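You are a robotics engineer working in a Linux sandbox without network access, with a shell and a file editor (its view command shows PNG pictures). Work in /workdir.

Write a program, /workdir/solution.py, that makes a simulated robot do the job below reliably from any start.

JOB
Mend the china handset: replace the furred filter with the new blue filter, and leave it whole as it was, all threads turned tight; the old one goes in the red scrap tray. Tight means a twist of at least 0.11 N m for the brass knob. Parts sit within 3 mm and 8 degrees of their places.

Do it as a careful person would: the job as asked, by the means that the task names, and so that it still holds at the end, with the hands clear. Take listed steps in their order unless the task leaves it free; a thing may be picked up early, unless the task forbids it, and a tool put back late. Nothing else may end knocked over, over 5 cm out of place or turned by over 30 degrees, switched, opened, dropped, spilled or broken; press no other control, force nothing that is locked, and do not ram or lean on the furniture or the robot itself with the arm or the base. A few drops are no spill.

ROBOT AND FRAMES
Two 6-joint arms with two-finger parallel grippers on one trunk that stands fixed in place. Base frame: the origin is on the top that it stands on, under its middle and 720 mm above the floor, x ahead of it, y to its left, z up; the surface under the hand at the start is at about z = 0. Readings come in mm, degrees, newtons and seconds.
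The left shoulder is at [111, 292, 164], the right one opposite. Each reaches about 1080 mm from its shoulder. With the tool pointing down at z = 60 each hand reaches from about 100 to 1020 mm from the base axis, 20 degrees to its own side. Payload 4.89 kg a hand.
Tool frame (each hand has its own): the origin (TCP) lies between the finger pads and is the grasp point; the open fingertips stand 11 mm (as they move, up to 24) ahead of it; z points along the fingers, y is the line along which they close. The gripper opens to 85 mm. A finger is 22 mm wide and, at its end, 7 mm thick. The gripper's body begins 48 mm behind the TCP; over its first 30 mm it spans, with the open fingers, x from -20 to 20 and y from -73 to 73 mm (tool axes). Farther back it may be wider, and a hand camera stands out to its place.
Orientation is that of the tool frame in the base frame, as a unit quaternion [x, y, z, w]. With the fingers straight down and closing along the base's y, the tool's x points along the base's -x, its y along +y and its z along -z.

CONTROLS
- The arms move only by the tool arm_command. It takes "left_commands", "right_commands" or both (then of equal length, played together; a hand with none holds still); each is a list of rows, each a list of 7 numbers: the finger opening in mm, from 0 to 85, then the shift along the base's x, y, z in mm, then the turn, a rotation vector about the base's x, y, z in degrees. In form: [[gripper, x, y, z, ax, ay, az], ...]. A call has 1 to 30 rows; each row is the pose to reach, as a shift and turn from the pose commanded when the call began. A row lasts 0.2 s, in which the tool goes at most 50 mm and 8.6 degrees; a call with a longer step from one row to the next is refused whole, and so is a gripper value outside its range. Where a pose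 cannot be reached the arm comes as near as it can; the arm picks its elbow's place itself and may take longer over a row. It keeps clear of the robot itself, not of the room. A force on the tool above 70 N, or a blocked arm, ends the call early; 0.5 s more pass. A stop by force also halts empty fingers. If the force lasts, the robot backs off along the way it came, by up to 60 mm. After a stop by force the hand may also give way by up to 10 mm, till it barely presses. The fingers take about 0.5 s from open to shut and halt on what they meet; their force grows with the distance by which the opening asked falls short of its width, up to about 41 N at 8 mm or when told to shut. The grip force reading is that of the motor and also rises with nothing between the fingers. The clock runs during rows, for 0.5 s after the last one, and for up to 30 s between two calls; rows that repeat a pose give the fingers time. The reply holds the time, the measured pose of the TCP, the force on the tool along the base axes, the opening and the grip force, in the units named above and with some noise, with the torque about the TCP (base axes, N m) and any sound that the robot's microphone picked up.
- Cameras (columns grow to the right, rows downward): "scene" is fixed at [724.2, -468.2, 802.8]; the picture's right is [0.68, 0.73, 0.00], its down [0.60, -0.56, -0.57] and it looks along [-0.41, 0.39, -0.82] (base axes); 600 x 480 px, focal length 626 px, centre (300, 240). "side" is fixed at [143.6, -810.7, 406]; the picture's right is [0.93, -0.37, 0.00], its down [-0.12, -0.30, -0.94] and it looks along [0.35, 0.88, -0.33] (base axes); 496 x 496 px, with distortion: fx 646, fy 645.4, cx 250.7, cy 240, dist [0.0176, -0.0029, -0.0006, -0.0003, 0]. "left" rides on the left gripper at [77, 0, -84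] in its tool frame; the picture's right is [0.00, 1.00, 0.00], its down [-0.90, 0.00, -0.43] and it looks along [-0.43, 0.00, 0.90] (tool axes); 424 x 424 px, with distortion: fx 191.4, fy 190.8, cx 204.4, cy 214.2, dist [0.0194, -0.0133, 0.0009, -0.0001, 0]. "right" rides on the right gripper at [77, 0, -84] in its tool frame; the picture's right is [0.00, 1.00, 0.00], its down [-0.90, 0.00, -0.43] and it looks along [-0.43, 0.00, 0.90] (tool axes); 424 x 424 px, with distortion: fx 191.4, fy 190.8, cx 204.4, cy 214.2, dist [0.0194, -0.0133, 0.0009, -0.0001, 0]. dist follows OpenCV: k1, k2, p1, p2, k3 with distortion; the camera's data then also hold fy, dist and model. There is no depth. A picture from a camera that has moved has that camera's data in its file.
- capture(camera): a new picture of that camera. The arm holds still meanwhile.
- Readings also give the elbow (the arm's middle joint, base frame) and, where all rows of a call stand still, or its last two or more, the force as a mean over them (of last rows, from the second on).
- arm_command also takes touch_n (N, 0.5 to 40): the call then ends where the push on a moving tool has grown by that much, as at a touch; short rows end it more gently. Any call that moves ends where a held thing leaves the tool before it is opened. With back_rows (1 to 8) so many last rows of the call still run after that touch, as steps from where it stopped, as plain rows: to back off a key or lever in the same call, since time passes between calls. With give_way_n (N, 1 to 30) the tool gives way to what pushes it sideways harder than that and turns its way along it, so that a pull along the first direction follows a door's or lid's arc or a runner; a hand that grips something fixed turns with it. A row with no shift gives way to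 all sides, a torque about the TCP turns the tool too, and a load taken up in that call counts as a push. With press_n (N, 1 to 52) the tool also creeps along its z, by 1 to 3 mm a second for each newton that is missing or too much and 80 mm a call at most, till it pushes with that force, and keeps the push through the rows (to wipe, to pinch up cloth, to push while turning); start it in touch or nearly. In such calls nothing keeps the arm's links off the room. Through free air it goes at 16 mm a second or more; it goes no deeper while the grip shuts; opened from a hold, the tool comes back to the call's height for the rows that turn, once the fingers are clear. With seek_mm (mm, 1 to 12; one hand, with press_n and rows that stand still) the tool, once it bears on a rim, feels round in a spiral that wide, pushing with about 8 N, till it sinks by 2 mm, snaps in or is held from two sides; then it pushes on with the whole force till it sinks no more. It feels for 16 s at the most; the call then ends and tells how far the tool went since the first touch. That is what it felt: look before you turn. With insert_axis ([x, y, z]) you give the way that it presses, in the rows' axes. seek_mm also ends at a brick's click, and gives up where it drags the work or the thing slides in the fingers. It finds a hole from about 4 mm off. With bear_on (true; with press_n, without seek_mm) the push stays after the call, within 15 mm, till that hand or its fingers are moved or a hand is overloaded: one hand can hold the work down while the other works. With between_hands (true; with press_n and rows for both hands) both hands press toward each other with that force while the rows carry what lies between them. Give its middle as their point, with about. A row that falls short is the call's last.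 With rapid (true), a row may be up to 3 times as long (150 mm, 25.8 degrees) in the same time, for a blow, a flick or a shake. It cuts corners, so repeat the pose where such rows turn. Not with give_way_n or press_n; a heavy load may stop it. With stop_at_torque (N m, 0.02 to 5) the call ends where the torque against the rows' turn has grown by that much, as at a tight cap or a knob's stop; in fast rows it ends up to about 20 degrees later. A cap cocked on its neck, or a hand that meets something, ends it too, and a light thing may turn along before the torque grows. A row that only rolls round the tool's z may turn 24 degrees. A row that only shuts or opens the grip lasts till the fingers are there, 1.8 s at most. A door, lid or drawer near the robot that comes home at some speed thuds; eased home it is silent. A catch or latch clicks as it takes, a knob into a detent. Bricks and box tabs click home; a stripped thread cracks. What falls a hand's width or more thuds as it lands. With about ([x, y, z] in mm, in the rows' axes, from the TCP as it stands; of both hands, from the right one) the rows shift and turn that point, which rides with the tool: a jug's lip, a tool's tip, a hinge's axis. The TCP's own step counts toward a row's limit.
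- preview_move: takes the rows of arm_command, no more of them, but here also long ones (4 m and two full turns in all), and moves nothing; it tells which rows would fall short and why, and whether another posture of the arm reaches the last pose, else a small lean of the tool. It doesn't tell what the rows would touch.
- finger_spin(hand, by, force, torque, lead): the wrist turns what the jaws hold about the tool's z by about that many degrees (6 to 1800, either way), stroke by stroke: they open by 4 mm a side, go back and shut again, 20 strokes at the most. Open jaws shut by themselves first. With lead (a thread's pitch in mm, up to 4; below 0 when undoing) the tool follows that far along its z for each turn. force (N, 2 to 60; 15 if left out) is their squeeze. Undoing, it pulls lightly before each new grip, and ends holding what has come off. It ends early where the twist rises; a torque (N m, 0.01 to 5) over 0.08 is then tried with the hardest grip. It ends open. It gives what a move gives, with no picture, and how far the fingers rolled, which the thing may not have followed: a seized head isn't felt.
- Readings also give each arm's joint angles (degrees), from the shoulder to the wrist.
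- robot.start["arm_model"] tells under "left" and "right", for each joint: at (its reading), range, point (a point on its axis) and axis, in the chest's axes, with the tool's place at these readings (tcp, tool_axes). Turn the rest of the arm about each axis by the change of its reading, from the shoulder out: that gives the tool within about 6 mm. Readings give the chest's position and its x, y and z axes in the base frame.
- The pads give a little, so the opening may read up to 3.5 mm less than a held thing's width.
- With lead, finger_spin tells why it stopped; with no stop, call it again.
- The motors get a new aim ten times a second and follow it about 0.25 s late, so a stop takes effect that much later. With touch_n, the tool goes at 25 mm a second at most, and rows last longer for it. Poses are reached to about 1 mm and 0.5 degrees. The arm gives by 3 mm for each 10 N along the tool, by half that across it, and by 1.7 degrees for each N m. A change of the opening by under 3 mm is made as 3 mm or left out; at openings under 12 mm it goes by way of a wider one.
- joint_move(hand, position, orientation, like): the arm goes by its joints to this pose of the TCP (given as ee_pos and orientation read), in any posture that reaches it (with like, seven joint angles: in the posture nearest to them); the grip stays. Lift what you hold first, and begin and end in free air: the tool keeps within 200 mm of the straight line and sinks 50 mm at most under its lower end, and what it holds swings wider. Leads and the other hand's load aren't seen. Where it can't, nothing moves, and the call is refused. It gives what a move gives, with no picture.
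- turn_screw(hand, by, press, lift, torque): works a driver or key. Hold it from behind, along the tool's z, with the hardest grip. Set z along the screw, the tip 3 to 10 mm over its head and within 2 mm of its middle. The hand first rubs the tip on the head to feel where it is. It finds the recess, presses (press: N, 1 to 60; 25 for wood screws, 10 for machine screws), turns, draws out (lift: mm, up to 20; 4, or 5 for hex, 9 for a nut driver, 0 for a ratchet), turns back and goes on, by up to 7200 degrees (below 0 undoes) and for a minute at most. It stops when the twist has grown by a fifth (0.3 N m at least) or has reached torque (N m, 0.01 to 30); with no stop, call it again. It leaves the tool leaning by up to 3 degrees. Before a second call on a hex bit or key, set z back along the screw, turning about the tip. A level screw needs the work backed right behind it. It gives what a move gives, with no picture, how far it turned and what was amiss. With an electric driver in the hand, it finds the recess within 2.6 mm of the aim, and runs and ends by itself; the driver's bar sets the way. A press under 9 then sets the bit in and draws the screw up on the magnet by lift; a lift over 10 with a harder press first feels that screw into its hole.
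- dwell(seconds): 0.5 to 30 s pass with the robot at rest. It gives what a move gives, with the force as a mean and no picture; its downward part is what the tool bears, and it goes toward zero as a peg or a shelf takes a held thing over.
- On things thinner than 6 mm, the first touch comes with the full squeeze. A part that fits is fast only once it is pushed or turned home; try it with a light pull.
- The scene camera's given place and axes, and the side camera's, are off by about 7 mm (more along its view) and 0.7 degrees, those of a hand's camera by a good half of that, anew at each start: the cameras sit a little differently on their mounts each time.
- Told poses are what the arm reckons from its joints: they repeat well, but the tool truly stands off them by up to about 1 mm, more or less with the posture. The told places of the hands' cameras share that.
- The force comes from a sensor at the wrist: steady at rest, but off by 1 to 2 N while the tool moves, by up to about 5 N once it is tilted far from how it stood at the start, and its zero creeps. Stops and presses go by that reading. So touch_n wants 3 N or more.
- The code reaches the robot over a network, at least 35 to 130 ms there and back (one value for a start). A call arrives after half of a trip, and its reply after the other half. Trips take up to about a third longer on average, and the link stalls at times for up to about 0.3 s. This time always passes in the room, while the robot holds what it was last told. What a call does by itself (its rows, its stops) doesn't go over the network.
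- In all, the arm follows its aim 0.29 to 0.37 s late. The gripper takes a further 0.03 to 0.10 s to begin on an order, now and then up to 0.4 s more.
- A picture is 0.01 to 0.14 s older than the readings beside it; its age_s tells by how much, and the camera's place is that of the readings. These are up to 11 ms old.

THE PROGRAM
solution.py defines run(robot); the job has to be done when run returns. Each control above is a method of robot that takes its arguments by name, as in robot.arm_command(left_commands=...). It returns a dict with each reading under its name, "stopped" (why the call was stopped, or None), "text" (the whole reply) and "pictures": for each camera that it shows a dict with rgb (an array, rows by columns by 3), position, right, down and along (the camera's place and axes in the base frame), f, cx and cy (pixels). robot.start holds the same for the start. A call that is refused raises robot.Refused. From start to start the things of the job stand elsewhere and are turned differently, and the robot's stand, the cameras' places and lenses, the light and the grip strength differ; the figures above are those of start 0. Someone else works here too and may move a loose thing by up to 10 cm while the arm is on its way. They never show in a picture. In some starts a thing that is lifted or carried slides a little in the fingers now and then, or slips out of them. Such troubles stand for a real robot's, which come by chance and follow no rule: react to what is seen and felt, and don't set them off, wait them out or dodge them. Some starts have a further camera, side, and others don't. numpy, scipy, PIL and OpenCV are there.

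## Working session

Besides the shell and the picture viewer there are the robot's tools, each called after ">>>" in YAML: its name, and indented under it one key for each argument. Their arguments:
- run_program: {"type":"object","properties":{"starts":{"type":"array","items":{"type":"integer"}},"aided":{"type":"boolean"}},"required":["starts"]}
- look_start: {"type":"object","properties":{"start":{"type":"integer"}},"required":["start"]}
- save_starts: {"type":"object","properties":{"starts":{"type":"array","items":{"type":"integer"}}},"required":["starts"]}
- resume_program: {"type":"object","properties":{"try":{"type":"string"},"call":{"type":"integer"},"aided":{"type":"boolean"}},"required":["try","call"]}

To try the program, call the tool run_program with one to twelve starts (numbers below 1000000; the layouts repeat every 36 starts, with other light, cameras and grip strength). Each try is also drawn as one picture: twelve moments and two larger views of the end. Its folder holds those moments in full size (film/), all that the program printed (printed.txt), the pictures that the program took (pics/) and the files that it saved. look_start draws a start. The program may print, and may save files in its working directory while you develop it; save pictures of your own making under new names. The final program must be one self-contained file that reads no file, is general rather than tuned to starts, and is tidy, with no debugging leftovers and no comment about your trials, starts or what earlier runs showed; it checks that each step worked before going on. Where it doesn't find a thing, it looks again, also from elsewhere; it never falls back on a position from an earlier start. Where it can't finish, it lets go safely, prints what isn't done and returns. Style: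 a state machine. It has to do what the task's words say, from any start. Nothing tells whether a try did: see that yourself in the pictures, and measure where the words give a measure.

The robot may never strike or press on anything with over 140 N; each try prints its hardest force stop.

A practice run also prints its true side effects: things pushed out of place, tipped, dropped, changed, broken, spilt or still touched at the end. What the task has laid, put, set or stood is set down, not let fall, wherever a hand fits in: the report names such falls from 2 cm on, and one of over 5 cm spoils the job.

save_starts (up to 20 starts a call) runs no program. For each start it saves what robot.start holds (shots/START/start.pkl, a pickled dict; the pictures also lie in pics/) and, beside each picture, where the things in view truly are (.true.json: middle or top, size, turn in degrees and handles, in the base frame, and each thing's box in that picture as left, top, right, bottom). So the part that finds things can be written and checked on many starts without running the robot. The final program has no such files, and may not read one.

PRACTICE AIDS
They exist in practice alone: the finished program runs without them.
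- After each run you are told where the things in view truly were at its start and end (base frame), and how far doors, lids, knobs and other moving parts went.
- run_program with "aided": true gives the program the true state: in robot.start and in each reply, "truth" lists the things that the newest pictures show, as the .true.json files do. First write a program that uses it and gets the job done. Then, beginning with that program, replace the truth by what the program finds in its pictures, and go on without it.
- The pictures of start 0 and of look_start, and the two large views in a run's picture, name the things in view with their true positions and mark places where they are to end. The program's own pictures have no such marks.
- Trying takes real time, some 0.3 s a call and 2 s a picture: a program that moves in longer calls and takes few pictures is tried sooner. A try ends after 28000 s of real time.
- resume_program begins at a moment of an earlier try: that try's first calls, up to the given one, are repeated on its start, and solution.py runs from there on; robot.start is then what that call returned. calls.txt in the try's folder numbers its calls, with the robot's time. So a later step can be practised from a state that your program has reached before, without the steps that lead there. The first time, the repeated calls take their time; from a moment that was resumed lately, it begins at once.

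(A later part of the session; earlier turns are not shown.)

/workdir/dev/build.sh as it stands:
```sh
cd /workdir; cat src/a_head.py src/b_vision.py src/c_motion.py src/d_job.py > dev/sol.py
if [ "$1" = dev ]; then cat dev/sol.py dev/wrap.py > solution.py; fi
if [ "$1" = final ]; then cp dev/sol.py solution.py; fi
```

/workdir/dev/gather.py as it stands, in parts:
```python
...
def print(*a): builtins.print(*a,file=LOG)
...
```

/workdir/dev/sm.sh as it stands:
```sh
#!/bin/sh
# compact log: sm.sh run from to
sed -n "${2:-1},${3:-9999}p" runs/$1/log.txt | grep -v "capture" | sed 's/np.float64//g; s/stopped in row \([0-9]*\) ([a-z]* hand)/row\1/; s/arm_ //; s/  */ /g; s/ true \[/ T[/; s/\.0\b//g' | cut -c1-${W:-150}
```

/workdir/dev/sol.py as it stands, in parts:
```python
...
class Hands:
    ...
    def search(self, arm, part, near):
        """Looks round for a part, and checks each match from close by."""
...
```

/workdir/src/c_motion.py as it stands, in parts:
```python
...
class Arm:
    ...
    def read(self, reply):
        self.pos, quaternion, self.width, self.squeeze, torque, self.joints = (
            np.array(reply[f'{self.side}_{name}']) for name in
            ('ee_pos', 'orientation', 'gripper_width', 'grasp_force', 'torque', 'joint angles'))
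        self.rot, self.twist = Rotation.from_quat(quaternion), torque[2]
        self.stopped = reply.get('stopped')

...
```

>>> run_program:
  starts: [323,324,325,326,327,328,329,330,331,332,333,334]

```text
start 323: the program ran to its end; ended at 724 s after 251 calls; force stops 0; side effects: none; picture: runs/023_start323/film.png
truly, at the start (base frame, mm): china handset body middle [298.0, -30.0, 33.0], turned -90.0 degrees; blue filter middle [353.0, 213.0, 9.0], turned -174.0 degrees; spray rose middle [298.0, 42.0, 42.0], turned -90.0 degrees; brass knob middle [298.0, 42.0, 64.0], turned -90.0 degrees; scrap top [356.0, -312.0, 4.0], turned -92.0 degrees; bathroom cleaner spray middle [661.0, 250.0, 374.0], turned -180.0 degrees; cleaning sponge middle [650.0, 130.0, 277.0]; bathroom cleaner trigger middle [693.0, 250.0, 437.0], turned to -0.0 degrees (shut 0.0, open 22.0); tile sponge middle [650.0, 10.0, 277.0]; glass cleaner spray middle [661.0, 380.0, 374.0], turned -180.0 degrees; handset leaflet middle [593.0, -345.0, 133.0], turned -94.0 degrees; glass cleaner trigger middle [693.0, 380.0, 437.0], turned to -0.0 degrees (shut 0.0, open 22.0); red scrap tray middle [356.0, -312.0, 8.0], turned -92.0 degrees; white spares tray middle [350.0, 243.0, 8.0], turned -108.0 degrees
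truly, at the end (base frame, mm): china handset body middle [301.0, -30.0, 33.0], turned -90.0 degrees; blue filter middle [301.0, 42.0, 31.0], turned -175.0 degrees; spray rose middle [301.0, 43.0, 42.0], turned -89.0 degrees; brass knob middle [301.0, 42.0, 64.0], turned -104.0 degrees; furred filter middle [357.0, -312.0, 9.0], turned -90.0 degrees; scrap top [356.0, -312.0, 4.0], turned -92.0 degrees; red scrap tray middle [356.0, -312.0, 8.0], turned -92.0 degrees; glass cleaner spray middle [661.0, 380.0, 374.0], turned -180.0 degrees; handset leaflet middle [593.0, -345.0, 133.0], turned -94.0 degrees; white spares tray middle [350.0, 243.0, 8.0], turned -108.0 degrees; bathroom cleaner spray middle [661.0, 250.0, 374.0], turned -180.0 degrees; glass cleaner trigger middle [693.0, 380.0, 437.0], turned to -0.0 degrees (shut 0.0, open 22.0); bathroom cleaner trigger middle [693.0, 250.0, 437.0], turned to -0.0 degrees (shut 0.0, open 22.0); cleaning sponge middle [650.0, 130.0, 277.0]; fan motor tray middle [458.0, 360.0, -122.0], turned -90.0 degrees
truly, parts that move: bathroom cleaner trigger turns from 0 (shut) to 22 (open) degrees: -0 at the start, -0 to -0 on the way, -0 at the end; glass cleaner trigger turns from 0 (shut) to 22 (open) degrees: -0 at the start, -0 to -0 on the way, -0 at the end
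The handset is mended, and the furred filter lies in the scrap tray.
calls 251 time 723.8

start 324: the program ran to its end; ended at 778 s after 263 calls; force stops 0; side effects: none; picture: runs/023_start324/film.png
truly, at the start (base frame, mm): china handset body middle [298.0, 70.0, 33.0], turned -90.0 degrees; blue filter middle [288.0, 397.0, 9.0], turned 180.0 degrees; spray rose middle [298.0, 142.0, 42.0], turned -90.0 degrees; brass knob middle [298.0, 142.0, 64.0], turned -90.0 degrees; scrap top [305.0, -176.0, 4.0], turned -110.0 degrees; bathroom cleaner spray middle [661.0, 350.0, 374.0], turned -180.0 degrees; cleaning sponge middle [650.0, 230.0, 277.0]; tile sponge middle [650.0, 110.0, 277.0]; glass cleaner spray middle [661.0, 480.0, 374.0], turned -180.0 degrees; handset leaflet middle [622.0, -180.0, 133.0], turned -90.0 degrees; white spares tray middle [303.0, 352.0, 8.0], turned -95.0 degrees; red scrap tray middle [305.0, -176.0, 8.0], turned -110.0 degrees
truly, at the end (base frame, mm): china handset body middle [300.0, 69.0, 33.0], turned -89.0 degrees; blue filter middle [298.0, 141.0, 31.0], turned -161.0 degrees; spray rose middle [298.0, 141.0, 42.0], turned -89.0 degrees; brass knob middle [298.0, 141.0, 64.0], turned -104.0 degrees; furred filter middle [306.0, -176.0, 9.0], turned -90.0 degrees; scrap top [305.0, -176.0, 4.0], turned -109.0 degrees; white spares tray middle [303.0, 352.0, 8.0], turned -95.0 degrees; glass cleaner spray middle [661.0, 480.0, 374.0], turned -180.0 degrees; bathroom cleaner spray middle [661.0, 350.0, 374.0], turned -180.0 degrees; red scrap tray middle [305.0, -176.0, 8.0], turned -109.0 degrees; cleaning sponge middle [650.0, 230.0, 277.0]; handset leaflet middle [622.0, -180.0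, 133.0], turned -90.0 degrees; tile sponge middle [650.0, 110.0, 277.0]
The handset is mended, and the furred filter lies in the scrap tray.
calls 263 time 778.3

start 325: the program ran to its end; ended at 730 s after 238 calls; force stops 0; side effects: none; picture: runs/023_start325/film.png
truly, at the start (base frame, mm): china handset body middle [298.0, -30.0, 33.0], turned -90.0 degrees; blue filter middle [345.0, 311.0, 9.0], turned 169.0 degrees; spray rose middle [298.0, 42.0, 42.0], turned -90.0 degrees; brass knob middle [298.0, 42.0, 64.0], turned -90.0 degrees; scrap top [332.0, -274.0, 4.0], turned -94.0 degrees; cleaning sponge middle [650.0, 130.0, 277.0]; bathroom cleaner spray middle [661.0, 250.0, 374.0], turned -180.0 degrees; bathroom cleaner trigger middle [693.0, 250.0, 437.0], turned to -0.0 degrees (shut 0.0, open 22.0); tile sponge middle [650.0, 10.0, 277.0]; handset leaflet middle [602.0, -348.0, 133.0], turned -88.0 degrees; glass cleaner spray middle [661.0, 380.0, 374.0], turned -180.0 degrees; red scrap tray middle [332.0, -274.0, 8.0], turned -94.0 degrees; white spares tray middle [355.0, 273.0, 8.0], turned -99.0 degrees
truly, at the end (base frame, mm): china handset body middle [299.0, -29.0, 33.0], turned -89.0 degrees; blue filter middle [298.0, 42.0, 31.0], turned 89.0 degrees; spray rose middle [298.0, 42.0, 42.0], turned -89.0 degrees; brass knob middle [297.0, 42.0, 64.0], turned -101.0 degrees; furred filter middle [333.0, -273.0, 9.0], turned -89.0 degrees; scrap top [332.0, -274.0, 4.0], turned -94.0 degrees; red scrap tray middle [332.0, -274.0, 8.0], turned -94.0 degrees; glass cleaner spray middle [661.0, 380.0, 374.0], turned -180.0 degrees; white spares tray middle [355.0, 273.0, 8.0], turned -99.0 degrees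; handset leaflet middle [602.0, -348.0, 133.0], turned -88.0 degrees; bathroom cleaner spray middle [661.0, 250.0, 374.0], turned -180.0 degrees; bathroom cleaner trigger middle [693.0, 250.0, 437.0], turned to -0.0 degrees (shut 0.0, open 22.0); cleaning sponge middle [650.0, 130.0, 277.0]
truly, parts that move: bathroom cleaner trigger turns from 0 (shut) to 22 (open) degrees: -0 at the start, -0 to -0 on the way, -0 at the end
The handset is mended, and the furred filter lies in the scrap tray.
calls 238 time 730.0

start 326: the program ran to its end; ended at 764 s after 253 calls; force stops 0; side effects: none; picture: runs/023_start326/film.png
truly, at the start (base frame, mm): china handset body middle [248.0, -80.0, 33.0], turned -90.0 degrees; blue filter middle [234.0, 224.0, 9.0], turned 36.0 degrees; spray rose middle [248.0, -8.0, 42.0], turned -90.0 degrees; brass knob middle [248.0, -8.0, 64.0], turned -90.0 degrees; scrap top [236.0, -361.0, 4.0], turned -81.0 degrees; cleaning sponge middle [600.0, 80.0, 277.0]; bathroom cleaner spray middle [611.0, 200.0, 374.0], turned -180.0 degrees; tile sponge middle [600.0, -40.0, 277.0]; glass cleaner spray middle [611.0, 330.0, 374.0], turned -180.0 degrees; handset leaflet middle [527.0, -405.0, 133.0], turned -79.0 degrees
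truly, at the end (base frame, mm): china handset body middle [247.0, -80.0, 33.0], turned -89.0 degrees; spray rose middle [246.0, -8.0, 42.0], turned -85.0 degrees; brass knob middle [246.0, -8.0, 64.0], turned -99.0 degrees; furred filter middle [256.0, -355.0, 9.0], turned -71.0 degrees; scrap top [237.0, -361.0, 4.0], turned -81.0 degrees; handset leaflet middle [527.0, -405.0, 133.0], turned -79.0 degrees; red scrap tray middle [237.0, -361.0, 8.0], turned -81.0 degrees; bathroom cleaner spray middle [611.0, 200.0, 374.0], turned -180.0 degrees; white spares tray middle [250.0, 183.0, 8.0], turned -83.0 degrees; tile sponge middle [600.0, -40.0, 277.0]; cleaning sponge middle [600.0, 80.0, 277.0]
The handset is mended, and the furred filter lies in the scrap tray.
calls 253 time 763.5

start 327: the program ran to its end; ended at 756 s after 263 calls; force stops 0; side effects: none; picture: runs/023_start327/film.png
truly, at the start (base frame, mm): china handset body middle [248.0, -80.0, 33.0], turned -90.0 degrees; blue filter middle [195.0, 229.0, 5.0], turned -123.0 degrees; spray rose middle [248.0, -8.0, 42.0], turned -90.0 degrees; brass knob middle [248.0, -8.0, 64.0], turned -90.0 degrees; scrap top [268.0, -396.0, 4.0], turned -53.0 degrees; cleaning sponge middle [600.0, 80.0, 277.0]; tile sponge middle [600.0, -40.0, 277.0]; bathroom cleaner spray middle [611.0, 200.0, 374.0], turned -180.0 degrees; bathroom cleaner trigger middle [643.0, 200.0, 437.0], turned to -0.0 degrees (shut 0.0, open 22.0); glass cleaner spray middle [611.0, 330.0, 374.0], turned -180.0 degrees; handset leaflet middle [528.0, -367.0, 133.0], turned -100.0 degrees; glass cleaner trigger middle [643.0, 330.0, 437.0], turned to -0.0 degrees (shut 0.0, open 22.0); white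 spares tray middle [307.0, 190.0, 8.0], turned -93.0 degrees; red scrap tray middle [268.0, -396.0, 8.0], turned -53.0 degrees
truly, at the end (base frame, mm): china handset body middle [248.0, -78.0, 33.0], turned -89.0 degrees; spray rose middle [246.0, -6.0, 42.0], turned -89.0 degrees; brass knob middle [247.0, -6.0, 64.0], turned -92.0 degrees; furred filter middle [288.0, -393.0, 9.0], turned -83.0 degrees; scrap top [268.0, -396.0, 4.0], turned -53.0 degrees; glass cleaner spray middle [611.0, 330.0, 374.0], turned -180.0 degrees; handset leaflet middle [528.0, -367.0, 133.0], turned -100.0 degrees; red scrap tray middle [268.0, -396.0, 8.0], turned -53.0 degrees; glass cleaner trigger middle [643.0, 330.0, 437.0], turned to -0.0 degrees (shut 0.0, open 22.0); bathroom cleaner spray middle [611.0, 200.0, 374.0], turned -180.0 degrees; white spares tray middle [307.0, 190.0, 8.0], turned -93.0 degrees; bathroom cleaner trigger middle [643.0, 200.0, 437.0], turned to -0.0 degrees (shut 0.0, open 22.0); guest towel middle [581.0, 733.0, 341.0], its own corners [[593.0, 596.0, 218.0], [606.0, 867.0, 226.0], [572.0, 865.0, 224.0], [564.0, 600.0, 228.0]], 12% lying open; tile sponge middle [600.0, -40.0, 277.0]; cleaning sponge middle [600.0, 80.0, 277.0]
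truly, parts that move: bathroom cleaner trigger turns from 0 (shut) to 22 (open) degrees: -0 at the start, -0 to -0 on the way, -0 at the end; glass cleaner trigger turns from 0 (shut) to 22 (open) degrees: -0 at the start, -0 to -0 on the way, -0 at the end
The handset is mended, and the furred filter lies in the scrap tray.
calls 263 time 756.5

start 328: the program ran to its end; ended at 734 s after 244 calls; force stops 0; side effects: none; picture: runs/023_start328/film.png
truly, at the start (base frame, mm): china handset body middle [198.0, -130.0, 33.0], turned -90.0 degrees; blue filter middle [146.0, 157.0, 5.0], turned 165.0 degrees; spray rose middle [198.0, -58.0, 42.0], turned -90.0 degrees; brass knob middle [198.0, -58.0, 64.0], turned -90.0 degrees; scrap top [248.0, -433.0, 4.0], turned -97.0 degrees; tile sponge middle [550.0, -90.0, 277.0]; cleaning sponge middle [550.0, 30.0, 277.0]; bathroom cleaner spray middle [561.0, 150.0, 374.0], turned -180.0 degrees; bathroom cleaner trigger middle [593.0, 150.0, 437.0], turned to -0.0 degrees (shut 0.0, open 22.0); handset leaflet middle [485.0, -403.0, 133.0], turned -88.0 degrees; glass cleaner spray middle [561.0, 280.0, 374.0], turned -180.0 degrees; red scrap tray middle [248.0, -433.0, 8.0], turned -97.0 degrees; glass cleaner trigger middle [593.0, 280.0, 437.0], turned to -0.0 degrees (shut 0.0, open 22.0)
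truly, at the end (base frame, mm): china handset body middle [197.0, -130.0, 33.0], turned -90.0 degrees; blue filter middle [197.0, -58.0, 31.0], turned 164.0 degrees; spray rose middle [197.0, -58.0, 42.0], turned -91.0 degrees; brass knob middle [197.0, -58.0, 64.0], turned -104.0 degrees; furred filter middle [268.0, -434.0, 9.0], turned -93.0 degrees; scrap top [248.0, -433.0, 4.0], turned -97.0 degrees; glass cleaner spray middle [561.0, 280.0, 374.0], turned -180.0 degrees; handset leaflet middle [485.0, -403.0, 133.0], turned -88.0 degrees; glass cleaner trigger middle [593.0, 280.0, 437.0], turned to -0.0 degrees (shut 0.0, open 22.0); guest towel middle [531.0, 683.0, 341.0], its own corners [[543.0, 546.0, 218.0], [556.0, 817.0, 226.0], [522.0, 815.0, 224.0], [514.0, 550.0, 228.0]], 12% lying open; red scrap tray middle [248.0, -433.0, 8.0], turned -97.0 degrees; tile sponge middle [550.0, -90.0, 277.0]; bathroom cleaner spray middle [561.0, 150.0, 374.0], turned -180.0 degrees; bathroom cleaner trigger middle [593.0, 150.0, 437.0], turned to -0.0 degrees (shut 0.0, open 22.0); white spares tray middle [255.0, 135.0, 8.0], turned -90.0 degrees; cleaning sponge middle [550.0, 30.0, 277.0]
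truly, parts that move: bathroom cleaner trigger turns from 0 (shut) to 22 (open) degrees: -0 at the start, -0 to -0 on the way, -0 at the end; glass cleaner trigger turns from 0 (shut) to 22 (open) degrees: -0 at the start, -0 to -0 on the way, -0 at the end
The handset is mended, and the furred filter lies in the scrap tray.
calls 244 time 734.0

start 329: the program ran to its end; ended at 733 s after 256 calls; force stops 0; side effects: none; picture: runs/023_start329/film.png
truly, at the start (base frame, mm): china handset body middle [298.0, -30.0, 33.0], turned -90.0 degrees; blue filter middle [308.0, 228.0, 9.0], turned 55.0 degrees; spray rose middle [298.0, 42.0, 42.0], turned -90.0 degrees; brass knob middle [298.0, 42.0, 64.0], turned -90.0 degrees; scrap top [335.0, -312.0, 4.0], turned -103.0 degrees; cleaning sponge middle [650.0, 130.0, 277.0]; bathroom cleaner spray middle [661.0, 250.0, 374.0], turned -180.0 degrees; tile sponge middle [650.0, 10.0, 277.0]; handset leaflet middle [578.0, -342.0, 133.0], turned -99.0 degrees; glass cleaner spray middle [661.0, 380.0, 374.0], turned -180.0 degrees; white spares tray middle [341.0, 231.0, 8.0], turned -101.0 degrees; red scrap tray middle [335.0, -312.0, 8.0], turned -103.0 degrees
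truly, at the end (base frame, mm): china handset body middle [299.0, -29.0, 33.0], turned -89.0 degrees; blue filter middle [298.0, 43.0, 31.0], turned 53.0 degrees; spray rose middle [297.0, 43.0, 42.0], turned -89.0 degrees; brass knob middle [297.0, 43.0, 64.0], turned -102.0 degrees; furred filter middle [335.0, -311.0, 9.0], turned -89.0 degrees; scrap top [335.0, -312.0, 4.0], turned -103.0 degrees; red scrap tray middle [335.0, -312.0, 8.0], turned -103.0 degrees; glass cleaner spray middle [661.0, 380.0, 374.0], turned -180.0 degrees; handset leaflet middle [578.0, -342.0, 133.0], turned -99.0 degrees; bathroom cleaner spray middle [661.0, 250.0, 374.0], turned -180.0 degrees; white spares tray middle [341.0, 231.0, 8.0], turned -101.0 degrees; cleaning sponge middle [650.0, 130.0, 277.0]
The handset is mended, and the furred filter lies in the scrap tray.
calls 256 time 732.7

start 330: the program ran to its end; ended at 714 s after 237 calls; force stops 0; side effects: none; picture: runs/023_start330/film.png
truly, at the start (base frame, mm): china handset body middle [298.0, -30.0, 33.0], turned -90.0 degrees; blue filter middle [330.0, 230.0, 9.0], turned -147.0 degrees; spray rose middle [298.0, 42.0, 42.0], turned -90.0 degrees; brass knob middle [298.0, 42.0, 64.0], turned -90.0 degrees; scrap top [324.0, -268.0, 4.0], turned -89.0 degrees; cleaning sponge middle [650.0, 130.0, 277.0]; bathroom cleaner spray middle [661.0, 250.0, 374.0], turned -180.0 degrees; tile sponge middle [650.0, 10.0, 277.0]; glass cleaner spray middle [661.0, 380.0, 374.0], turned -180.0 degrees; handset leaflet middle [608.0, -329.0, 133.0], turned -89.0 degrees; white spares tray middle [320.0, 262.0, 8.0], turned -84.0 degrees
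truly, at the end (base frame, mm): china handset body middle [298.0, -30.0, 33.0], turned -91.0 degrees; blue filter middle [299.0, 42.0, 31.0], turned -88.0 degrees; spray rose middle [299.0, 42.0, 42.0], turned -92.0 degrees; brass knob middle [299.0, 42.0, 64.0], turned -110.0 degrees; furred filter middle [325.0, -269.0, 9.0], turned -90.0 degrees; scrap top [324.0, -268.0, 4.0], turned -89.0 degrees; red scrap tray middle [324.0, -268.0, 8.0], turned -89.0 degrees; white spares tray middle [320.0, 262.0, 8.0], turned -84.0 degrees; handset leaflet middle [608.0, -329.0, 133.0], turned -89.0 degrees; bathroom cleaner spray middle [661.0, 250.0, 374.0], turned -180.0 degrees; cleaning sponge middle [650.0, 130.0, 277.0]
The handset is mended, and the furred filter lies in the scrap tray.
calls 237 time 713.5

start 331: the program ran to its end; ended at 764 s after 240 calls; force stops 0; side effects: none; picture: runs/023_start331/film.png
truly, at the start (base frame, mm): china handset body middle [198.0, -130.0, 33.0], turned -90.0 degrees; blue filter middle [199.0, 194.0, 9.0], turned -114.0 degrees; spray rose middle [198.0, -58.0, 42.0], turned -90.0 degrees; brass knob middle [198.0, -58.0, 64.0], turned -90.0 degrees; scrap top [209.0, -424.0, 4.0], turned -111.0 degrees; tile sponge middle [550.0, -90.0, 277.0]; cleaning sponge middle [550.0, 30.0, 277.0]; bathroom cleaner spray middle [561.0, 150.0, 374.0], turned -180.0 degrees; handset leaflet middle [484.0, -413.0, 133.0], turned -84.0 degrees; red scrap tray middle [209.0, -424.0, 8.0], turned -111.0 degrees
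truly, at the end (base frame, mm): china handset body middle [197.0, -128.0, 33.0], turned -90.0 degrees; spray rose middle [198.0, -56.0, 42.0], turned -89.0 degrees; brass knob middle [198.0, -56.0, 64.0], turned -95.0 degrees; furred filter middle [230.0, -424.0, 9.0], turned -92.0 degrees; scrap top [209.0, -424.0, 4.0], turned -111.0 degrees; handset leaflet middle [484.0, -413.0, 133.0], turned -84.0 degrees; tile sponge middle [550.0, -90.0, 277.0]; red scrap tray middle [209.0, -424.0, 8.0], turned -111.0 degrees; white spares tray middle [199.0, 194.0, 8.0], turned -114.0 degrees; cleaning sponge middle [550.0, 30.0, 277.0]
The handset is mended, and the furred filter lies in the scrap tray.
calls 240 time 763.5

start 332: the program ran to its end; ended at 699 s after 236 calls; force stops 0; side effects: none; picture: runs/023_start332/film.png
truly, at the start (base frame, mm): china handset body middle [298.0, -30.0, 33.0], turned -90.0 degrees; blue filter middle [289.0, 289.0, 9.0], turned 10.0 degrees; spray rose middle [298.0, 42.0, 42.0], turned -90.0 degrees; brass knob middle [298.0, 42.0, 64.0], turned -90.0 degrees; scrap top [354.0, -312.0, 4.0], turned -105.0 degrees; bathroom cleaner spray middle [661.0, 250.0, 374.0], turned -180.0 degrees; cleaning sponge middle [650.0, 130.0, 277.0]; tile sponge middle [650.0, 10.0, 277.0]; glass cleaner spray middle [661.0, 380.0, 374.0], turned -180.0 degrees; handset leaflet middle [591.0, -305.0, 133.0], turned -96.0 degrees; red scrap tray middle [354.0, -312.0, 8.0], turned -105.0 degrees; white spares tray middle [313.0, 297.0, 8.0], turned -88.0 degrees
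truly, at the end (base frame, mm): china handset body middle [298.0, -30.0, 33.0], turned -89.0 degrees; blue filter middle [297.0, 42.0, 31.0], turned 11.0 degrees; spray rose middle [297.0, 42.0, 42.0], turned -90.0 degrees; brass knob middle [296.0, 42.0, 64.0], turned -104.0 degrees; furred filter middle [354.0, -311.0, 9.0], turned -89.0 degrees; scrap top [354.0, -312.0, 4.0], turned -105.0 degrees; red scrap tray middle [354.0, -312.0, 8.0], turned -105.0 degrees; glass cleaner spray middle [661.0, 380.0, 374.0], turned -180.0 degrees; white spares tray middle [313.0, 297.0, 8.0], turned -88.0 degrees; handset leaflet middle [591.0, -305.0, 133.0], turned -96.0 degrees; bathroom cleaner spray middle [661.0, 250.0, 374.0], turned -180.0 degrees; cleaning sponge middle [650.0, 130.0, 277.0]
The handset is mended, and the furred filter lies in the scrap tray.
calls 236 time 699.4

start 333: the program ran to its end; ended at 744 s after 243 calls; force stops 0; side effects: none; picture: runs/023_start333/film.png
truly, at the start (base frame, mm): china handset body middle [298.0, -30.0, 33.0], turned -90.0 degrees; blue filter middle [347.0, 266.0, 9.0], turned 8.0 degrees; spray rose middle [298.0, 42.0, 42.0], turned -90.0 degrees; brass knob middle [298.0, 42.0, 64.0], turned -90.0 degrees; scrap top [292.0, -322.0, 4.0], turned -115.0 degrees; cleaning sponge middle [650.0, 130.0, 277.0]; bathroom cleaner spray middle [661.0, 250.0, 374.0], turned -180.0 degrees; tile sponge middle [650.0, 10.0, 277.0]; glass cleaner spray middle [661.0, 380.0, 374.0], turned -180.0 degrees; handset leaflet middle [581.0, -309.0, 133.0], turned -100.0 degrees; white spares tray middle [346.0, 222.0, 8.0], turned -82.0 degrees
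truly, at the end (base frame, mm): china handset body middle [298.0, -30.0, 33.0], turned -89.0 degrees; blue filter middle [296.0, 42.0, 31.0], turned 83.0 degrees; spray rose middle [296.0, 41.0, 42.0], turned -90.0 degrees; brass knob middle [297.0, 42.0, 64.0], turned 62.0 degrees; furred filter middle [306.0, -316.0, 9.0], turned -67.0 degrees; scrap top [292.0, -322.0, 4.0], turned -115.0 degrees; red scrap tray middle [292.0, -322.0, 8.0], turned -115.0 degrees; handset leaflet middle [581.0, -309.0, 133.0], turned -100.0 degrees; bathroom cleaner spray middle [661.0, 250.0, 374.0], turned -180.0 degrees; white spares tray middle [346.0, 222.0, 8.0], turned -82.0 degrees; cleaning sponge middle [650.0, 130.0, 277.0]
The handset is mended, and the furred filter lies in the scrap tray.
calls 243 time 743.6

start 334: the program ran to its end; ended at 731 s after 248 calls; force stops 0; side effects: none; picture: runs/023_start334/film.png
truly, at the start (base frame, mm): china handset body middle [198.0, -130.0, 33.0], turned -90.0 degrees; blue filter middle [191.0, 155.0, 9.0], turned -75.0 degrees; spray rose middle [198.0, -58.0, 42.0], turned -90.0 degrees; brass knob middle [198.0, -58.0, 64.0], turned -90.0 degrees; scrap top [192.0, -369.0, 4.0], turned -84.0 degrees; tile sponge middle [550.0, -90.0, 277.0]; cleaning sponge middle [550.0, 30.0, 277.0]; bathroom cleaner spray middle [561.0, 150.0, 374.0], turned -180.0 degrees; handset leaflet middle [476.0, -419.0, 133.0], turned -83.0 degrees; glass cleaner spray middle [561.0, 280.0, 374.0], turned -180.0 degrees; red scrap tray middle [192.0, -369.0, 8.0], turned -84.0 degrees
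truly, at the end (base frame, mm): china handset body middle [197.0, -130.0, 33.0], turned -90.0 degrees; blue filter middle [197.0, -58.0, 31.0], turned -74.0 degrees; spray rose middle [197.0, -58.0, 42.0], turned -91.0 degrees; brass knob middle [197.0, -58.0, 64.0], turned -106.0 degrees; furred filter middle [212.0, -362.0, 9.0], turned -76.0 degrees; scrap top [192.0, -369.0, 4.0], turned -84.0 degrees; glass cleaner spray middle [561.0, 280.0, 374.0], turned -180.0 degrees; handset leaflet middle [476.0, -419.0, 133.0], turned -83.0 degrees; glass cleaner trigger middle [593.0, 280.0, 437.0], turned to -0.0 degrees (shut 0.0, open 22.0); tile sponge middle [550.0, -90.0, 277.0]; red scrap tray middle [192.0, -369.0, 8.0], turned -84.0 degrees; bathroom cleaner spray middle [561.0, 150.0, 374.0], turned -180.0 degrees; white spares tray middle [191.0, 172.0, 8.0], turned -83.0 degrees; cleaning sponge middle [550.0, 30.0, 277.0]
truly, parts that move: glass cleaner trigger turns from 0 (shut) to 22 (open) degrees: -0 at the start, -0 to -0 on the way, -0 at the end
The handset is mended, and the furred filter lies in the scrap tray.
calls 248 time 731.2
```

```bash
cd /workdir; ls runs | tail -14; for r in runs/023_*; do echo "$r: $(grep -c TROUBLE $r/log.txt) troubles; $(grep TROUBLE $r/log.txt | tr '\n' ';') resists: $(grep '= knob_resists' $r/log.txt | tr -d '\n'); sounds: $(grep -o 'sound[a-z_]*=.*' $r/log.txt | sort | uniq -c | tr '\n' ';' | cut -c1-100)"; done; python3 dev/inner.py $(ls runs | grep ^023_)
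```

```text
022_start320
022_start322
023_start323
023_start324
023_start325
023_start326
023_start327
023_start328
023_start329
023_start330
023_start331
023_start332
023_start333
023_start334
runs/023_start323: 0 troubles;  resists:    = knob_resists True; sounds: 
runs/023_start324: 0 troubles;  resists:    = knob_resists True; sounds: 
runs/023_start325: 0 troubles;  resists:    = knob_resists True; sounds: 
runs/023_start326: 0 troubles;  resists:    = knob_resists True; sounds: 
runs/023_start327: 0 troubles;  resists:    = knob_resists True; sounds: 
runs/023_start328: 0 troubles;  resists:    = knob_resists True; sounds: 
runs/023_start329: 0 troubles;  resists:    = knob_resists True; sounds: 
runs/023_start330: 0 troubles;  resists:    = knob_resists True; sounds: 
runs/023_start331: 0 troubles;  resists:    = knob_resists True; sounds: 
runs/023_start332: 0 troubles;  resists:    = knob_resists True; sounds: 
runs/023_start333: 0 troubles;  resists:    = knob_resists True; sounds: 
runs/023_start334: 0 troubles;  resists:    = knob_resists True; sounds: 
323 blue off 3.0 tilt 1.5; green off 3.0 tilt 0.4; black off 2.7 tilt 0.6; brass off 0.6 tilt 0.0
324 blue off 0.4 tilt 1.6; green off 0.3 tilt 1.8; black off 0.5 tilt 0.2; brass off 0.7 tilt 0.0
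325 blue off 0.3 tilt 1.4; green off 0.2 tilt 0.7; black off 0.5 tilt 0.4; brass off 0.5 tilt 0.0
326 blue off 0.9 tilt 1.9; green off 1.0 tilt 0.9; black off 0.7 tilt 0.3; brass off 0.5 tilt 0.0
327 blue off 0.7 tilt 1.3; green off 1.2 tilt 2.2; black off 0.6 tilt 0.4; brass off 0.7 tilt 0.0
328 blue off 0.3 tilt 1.1; green off 0.3 tilt 1.1; black off 0.5 tilt 0.3; brass off 0.2 tilt 0.0
329 blue off 0.7 tilt 2.4; green off 0.8 tilt 1.8; black off 0.2 tilt 0.5; brass off 0.5 tilt 0.0
330 blue off 1.5 tilt 2.3; green off 0.8 tilt 2.3; black off 0.8 tilt 0.6; brass off 0.4 tilt 0.0
331 blue off 1.2 tilt 0.9; green off 0.8 tilt 2.5; black off 1.3 tilt 0.4; brass off 0.6 tilt 0.0
332 blue off 0.7 tilt 2.9; green off 0.6 tilt 1.5; black off 1.0 tilt 0.3; brass off 0.3 tilt 0.0
333 blue off 1.5 tilt 1.0; green off 0.8 tilt 1.7; black off 0.6 tilt 0.3; brass off 0.4 tilt 0.0
334 blue off 0.4 tilt 1.1; green off 0.5 tilt 1.6; black off 0.6 tilt 0.2; brass off 0.4 tilt 0.0
```

View /workdir/dev/o.png

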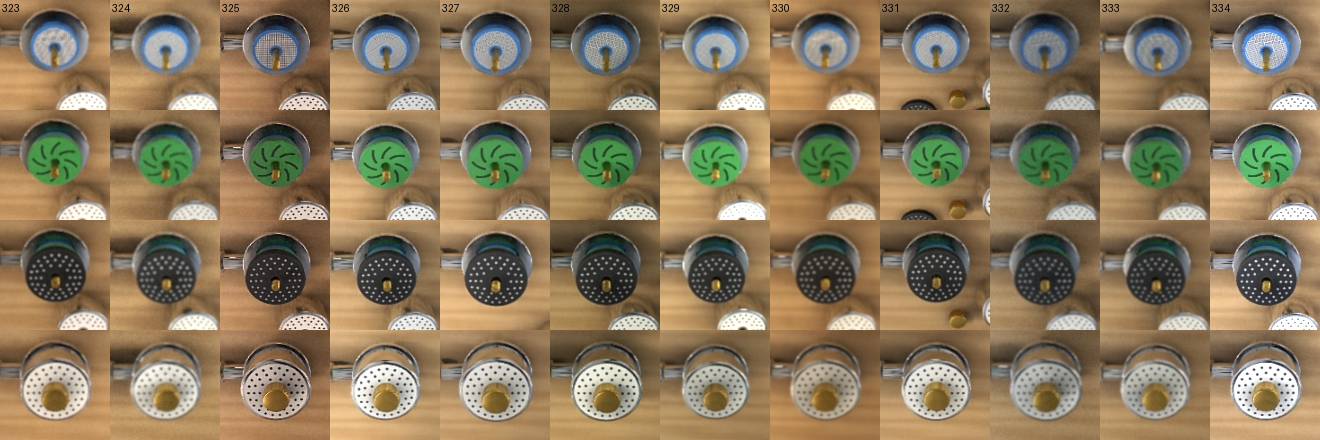

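```bash
cd /workdir; python3 - <<'E'
import re,glob
for r in sorted(glob.glob('runs/023_*')):
    L=open(r+'/log.txt').read().split('\n')
    g=[];tw=[];shut=[]
    for i,l in enumerate(L):
        if l.startswith('* grasp '):
            m=[x for x in L[i+1:i+4] if ' g ' in x]
            if len(m)>1: g.append(re.search(r' g ([\d.]+)',m[1]).group(1))
        if l.startswith('   = knob_resists'):
            tw=[re.search(r'Tz (-?[\d.]+)',x).group(1) for x in L[i-4:i-1]]
            shut=re.search(r' g ([\d.]+)',L[i-2]).group(1)
    print(r[-3:],' '.join(g),'| shut',shut,'| Tz',tw)
E
W=170 dev/sm.sh 023_start323 330 420
```

```text
323 40.1 39.7 40.5 40.2 39.5 39.7 39.4 40.1 39.4 39.7 | shut 39.9 | Tz ['0.08', '0.18', '0.24']
324 32.1 31.5 32.2 32.0 31.9 28.9 28.7 31.9 31.3 31.9 31.6 | shut 31.5 | Tz ['0.12', '0.18', '0.21']
325 34.5 34.9 35.4 34.2 34.8 35.1 34.9 35.1 34.8 35.3 | shut 34.9 | Tz ['0.11', '0.2', '0.17']
326 38.7 39.1 39.0 39.1 38.5 38.3 39.0 38.2 38.8 38.7 39.0 | shut 38.9 | Tz ['0.14', '0.23', '0.31']
327 37.2 36.8 36.7 37.2 37.3 29.4 36.9 37.0 36.7 36.6 36.6 | shut 37.2 | Tz ['0.03', '0.16', '0.24']
328 30.1 30.8 31.0 30.7 30.9 29.1 30.7 30.7 31.0 30.7 | shut 30.8 | Tz ['0.15', '0.19', '0.2']
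329 40.6 41.0 40.9 40.8 40.5 40.6 40.8 40.9 40.5 40.1 | shut 40.5 | Tz ['0.01', '0.18', '0.18']
330 38.6 38.6 38.7 39.3 39.1 39.0 39.1 38.1 38.4 38.3 | shut 39.2 | Tz ['0.1', '0.18', '0.21']
331 35.1 34.8 34.9 34.5 34.9 28.5 34.9 34.7 35.1 35.3 | shut 34.6 | Tz ['0.09', '0.17', '0.21']
332 35.8 36.0 35.4 36.1 36.0 36.0 36.3 36.0 35.8 36.2 | shut 35.5 | Tz ['0.0', '0.2', '0.19']
333 40.9 40.9 40.9 40.3 41.4 40.9 40.5 40.9 40.5 40.9 | shut 41.2 | Tz ['0.13', '0.18', '0.31']
334 31.2 31.1 30.3 30.8 30.8 28.5 30.9 30.0 30.7 31.0 | shut 31.0 | Tz ['0.05', '0.13', '0.19']
 measure spray rose [295.5 41.8 57] -> [300.8 41.8 57] s0.97 tilt 0.3 spin 90.4 
 measure brass knob [320 41.4 88.4] -> [320.3 41.7 88.4] s0.86 tilt 0 spin 0 
 = aim_at_stud [300.8 41.8 0][0 0 0]
* slip_on [300.8 41.8 0] [0 0 0]
 #218 t522 l 3r [8 -19 0 0 0 0 0] -> [300.8 41.7 102.6] w 20.1 g 39.3 F [0 -0 0] Tz 0.03 
 #219 t524 l 13r [8 -0 -0 -17 0 0 0] {'touch_n': 5} -> [301 41.3 91.7] w 20.1 g 40 F [-0 -0 1] Tz 0 STOP row10: the force on the tool changed 
* tighten
 #220 t564 fing l {'by': 720, 'force': 25, 'lead': 1, 'torque': 0.2} -> [301.1 41.4 89.7] w 30.7 g 0 F [-0 0 0] Tz 0.03 rolled 720
 #221 t565 l 2r [31 0 0 -1 0 0 0] -> [301.1 41.3 88.8] w 30.7 g 0.1 F [0 0 0] Tz 0.02 
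 #222 t614 fing l {'by': 720, 'force': 25, 'lead': 1, 'torque': 0.2} -> [300.9 41.2 86.8] w 30.7 g 0 F [0 0 -0] Tz 0.01 rolled 720
 #223 t615 l 2r [31 0 0 2 0 0 0] -> [301.1 41.2 87.6] w 30.7 g 0.1 F [-0 -0 -0] Tz 0.01 
 #224 t665 fing l {'by': 720, 'force': 25, 'lead': 1, 'torque': 0.2} -> [301.3 41.2 85.8] w 30.4 g 0.1 F [-0 0 0] Tz 0.05 rolled 720
 #225 t666 l 2r [30 0 0 3 0 0 0] -> [301.3 41.2 89] w 30.4 g 0.1 F [-0 0 -0] Tz 0.01 
 #226 t687 fing l {'by': 720, 'force': 25, 'lead': 1, 'torque': 0.2} -> [301.6 40.7 88.1] w 30.1 g 0.1 F [-0 0 -0] Tz 0.01 STOP the twist at the wrist rose to the torque 
* knob_resists
 #227 t691 l 13r [34 0 0 -3 -1 -1 61] -> [301.6 40.5 85.8] w 34.1 g 0 F [0 0 -0] Tz 0.02 
 #228 t692 l 3r [0 0 0 0 0 0 0] -> [301.4 41 85.7] w 20.1 g 39.8 F [-1 2 1] Tz 0.11 
 #229 t694 l 4r [0 0 0 0 0 0 -4] -> [301.4 41 85.7] w 19.5 g 39.6 F [-1 -0 0] Tz 0.08 
 #230 t695 l 4r [0 0 0 0 0 0 -4] -> [301.3 41 85.7] w 19.5 g 39.7 F [0 1 0] Tz 0.06 
 #231 t696 l 4r [0 0 0 0 0 0 -4] -> [301.4 40.9 85.7] w 20.1 g 39.8 F [-2 0 0] Tz 0.07 
 #232 t698 l 4r [0 0 0 0 0 0 -4] -> [301.3 41 85.7] w 19.5 g 39.6 F [-0 -0 1] Tz 0.06 
 #233 t699 l 4r [0 0 0 0 0 0 -4] -> [301.3 41 85.6] w 19.5 g 39.6 F [0 1 0] Tz 0.08 
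 #234 t701 l 4r [0 0 0 0 0 0 -4] -> [301.6 41 85.6] w 19.5 g 40.4 F [-1 0 0] Tz 0.18 
 #235 t702 l 4r [0 0 0 0 0 0 -4] -> [301.6 41.1 85.6] w 19.2 g 39.9 F [-0 0 0] Tz 0.24 
 #236 t704 l 3r [34 0 0 0 0 0 0] -> [301.6 41.1 85.5] w 34.1 g 0 F [-0 -0 0] Tz 0.01 
 = knob_resists True
* inspect
 #237 t705 l 2r [34 0 0 19 0 0 0] -> [301.5 41.1 105] w 34.1 g 0.1 F [0 -0 0] Tz 0.02 
 #238 t706 r 3r [40 0 0 0 0 0 0] -> [301.4 -94.5 29.7] w 40 g 0.2 F [1 -0 1] Tz 0.06 
 #239 t708 r 3r [40 0 -19 72 0 0 0] -> [301.1 -113.8 101.6] w 40 g 0.1 F [1 -0 0] Tz 0.05 
 #240 t708 r 2r [40 0 0 3 0 0 0] -> [301.2 -113.9 104.8] w 40 g 0.1 F [1 -0 0] Tz 0.06 
 #241 t712 r 14r [85 39 -226 195 -12 12 -90] -> [339.2 -340.3 299.8] w 85.2 g 0.1 F [0 0 0] Tz 0 
 #242 t713 l 2r [85 -1 1 0 0 0 -2] -> [301 42.1 104.9] w 85.2 g 0 F [0 0 -0] Tz 0.01 
 measure spray rose [302.3 41.8 57] -> [302.2 41.9 57] s0.95 tilt 0.2 spin 90.8 
 #244 t715 l 2r [85 1 -0 0 0 0 0] -> [302.6 41.6 104.9] w 85.2 g 0 F [-0 0 0] Tz 0.01 
 measure brass knob [299.2 41.9 71.5] -> [302.2 41.5 71.5] s0.82 tilt 0 spin 0 
 #246 t718 l 12r [85 48 378 195 0 0 0] -> [349.6 420.1 299.8] w 85.2 g 0.1 F [-0 -0 0] Tz 0 
 #247 t720 r 6r [85 18 27 -195 0 0 0] -> [357.1 -312.2 105.2] w 85.2 g 0.1 F [0 0 0] Tz 0.01 
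 measure furred filter [356.3 -312.8 13] -> [357.6 -313.1 13] s0.91 tilt 0 spin 0 
* find_tray right
 #249 t722 r 4r [85 59 1 95 0 0 0] -> [416.4 -311.3 199.7] w 85.2 g 0 F [0 0 0] Tz -0.01 
 = find_tray [356.5 -311.6 4] 88
 #251 t724 r 5r [85 -77 -28 100 0 0 0] -> [339.8 -339.5 299.5] w 85.2 g 0 F [0 0 0] Tz -0.01 
```

```bash
cd /workdir; sh dev/build.sh final; python3 -m pyflakes solution.py 2>&1 | head; wc -l solution.py; awk 'length>120' solution.py | wc -l; grep -n "open(\|pickle\|truth\|DEV" solution.py; md5sum solution.py; cp solution.py dev/final_a.py
```

```text
python3.13: No module named pyflakes
1100 solution.py
0
fd91aba87ad1c099df879c9179bc06d1  solution.py
```

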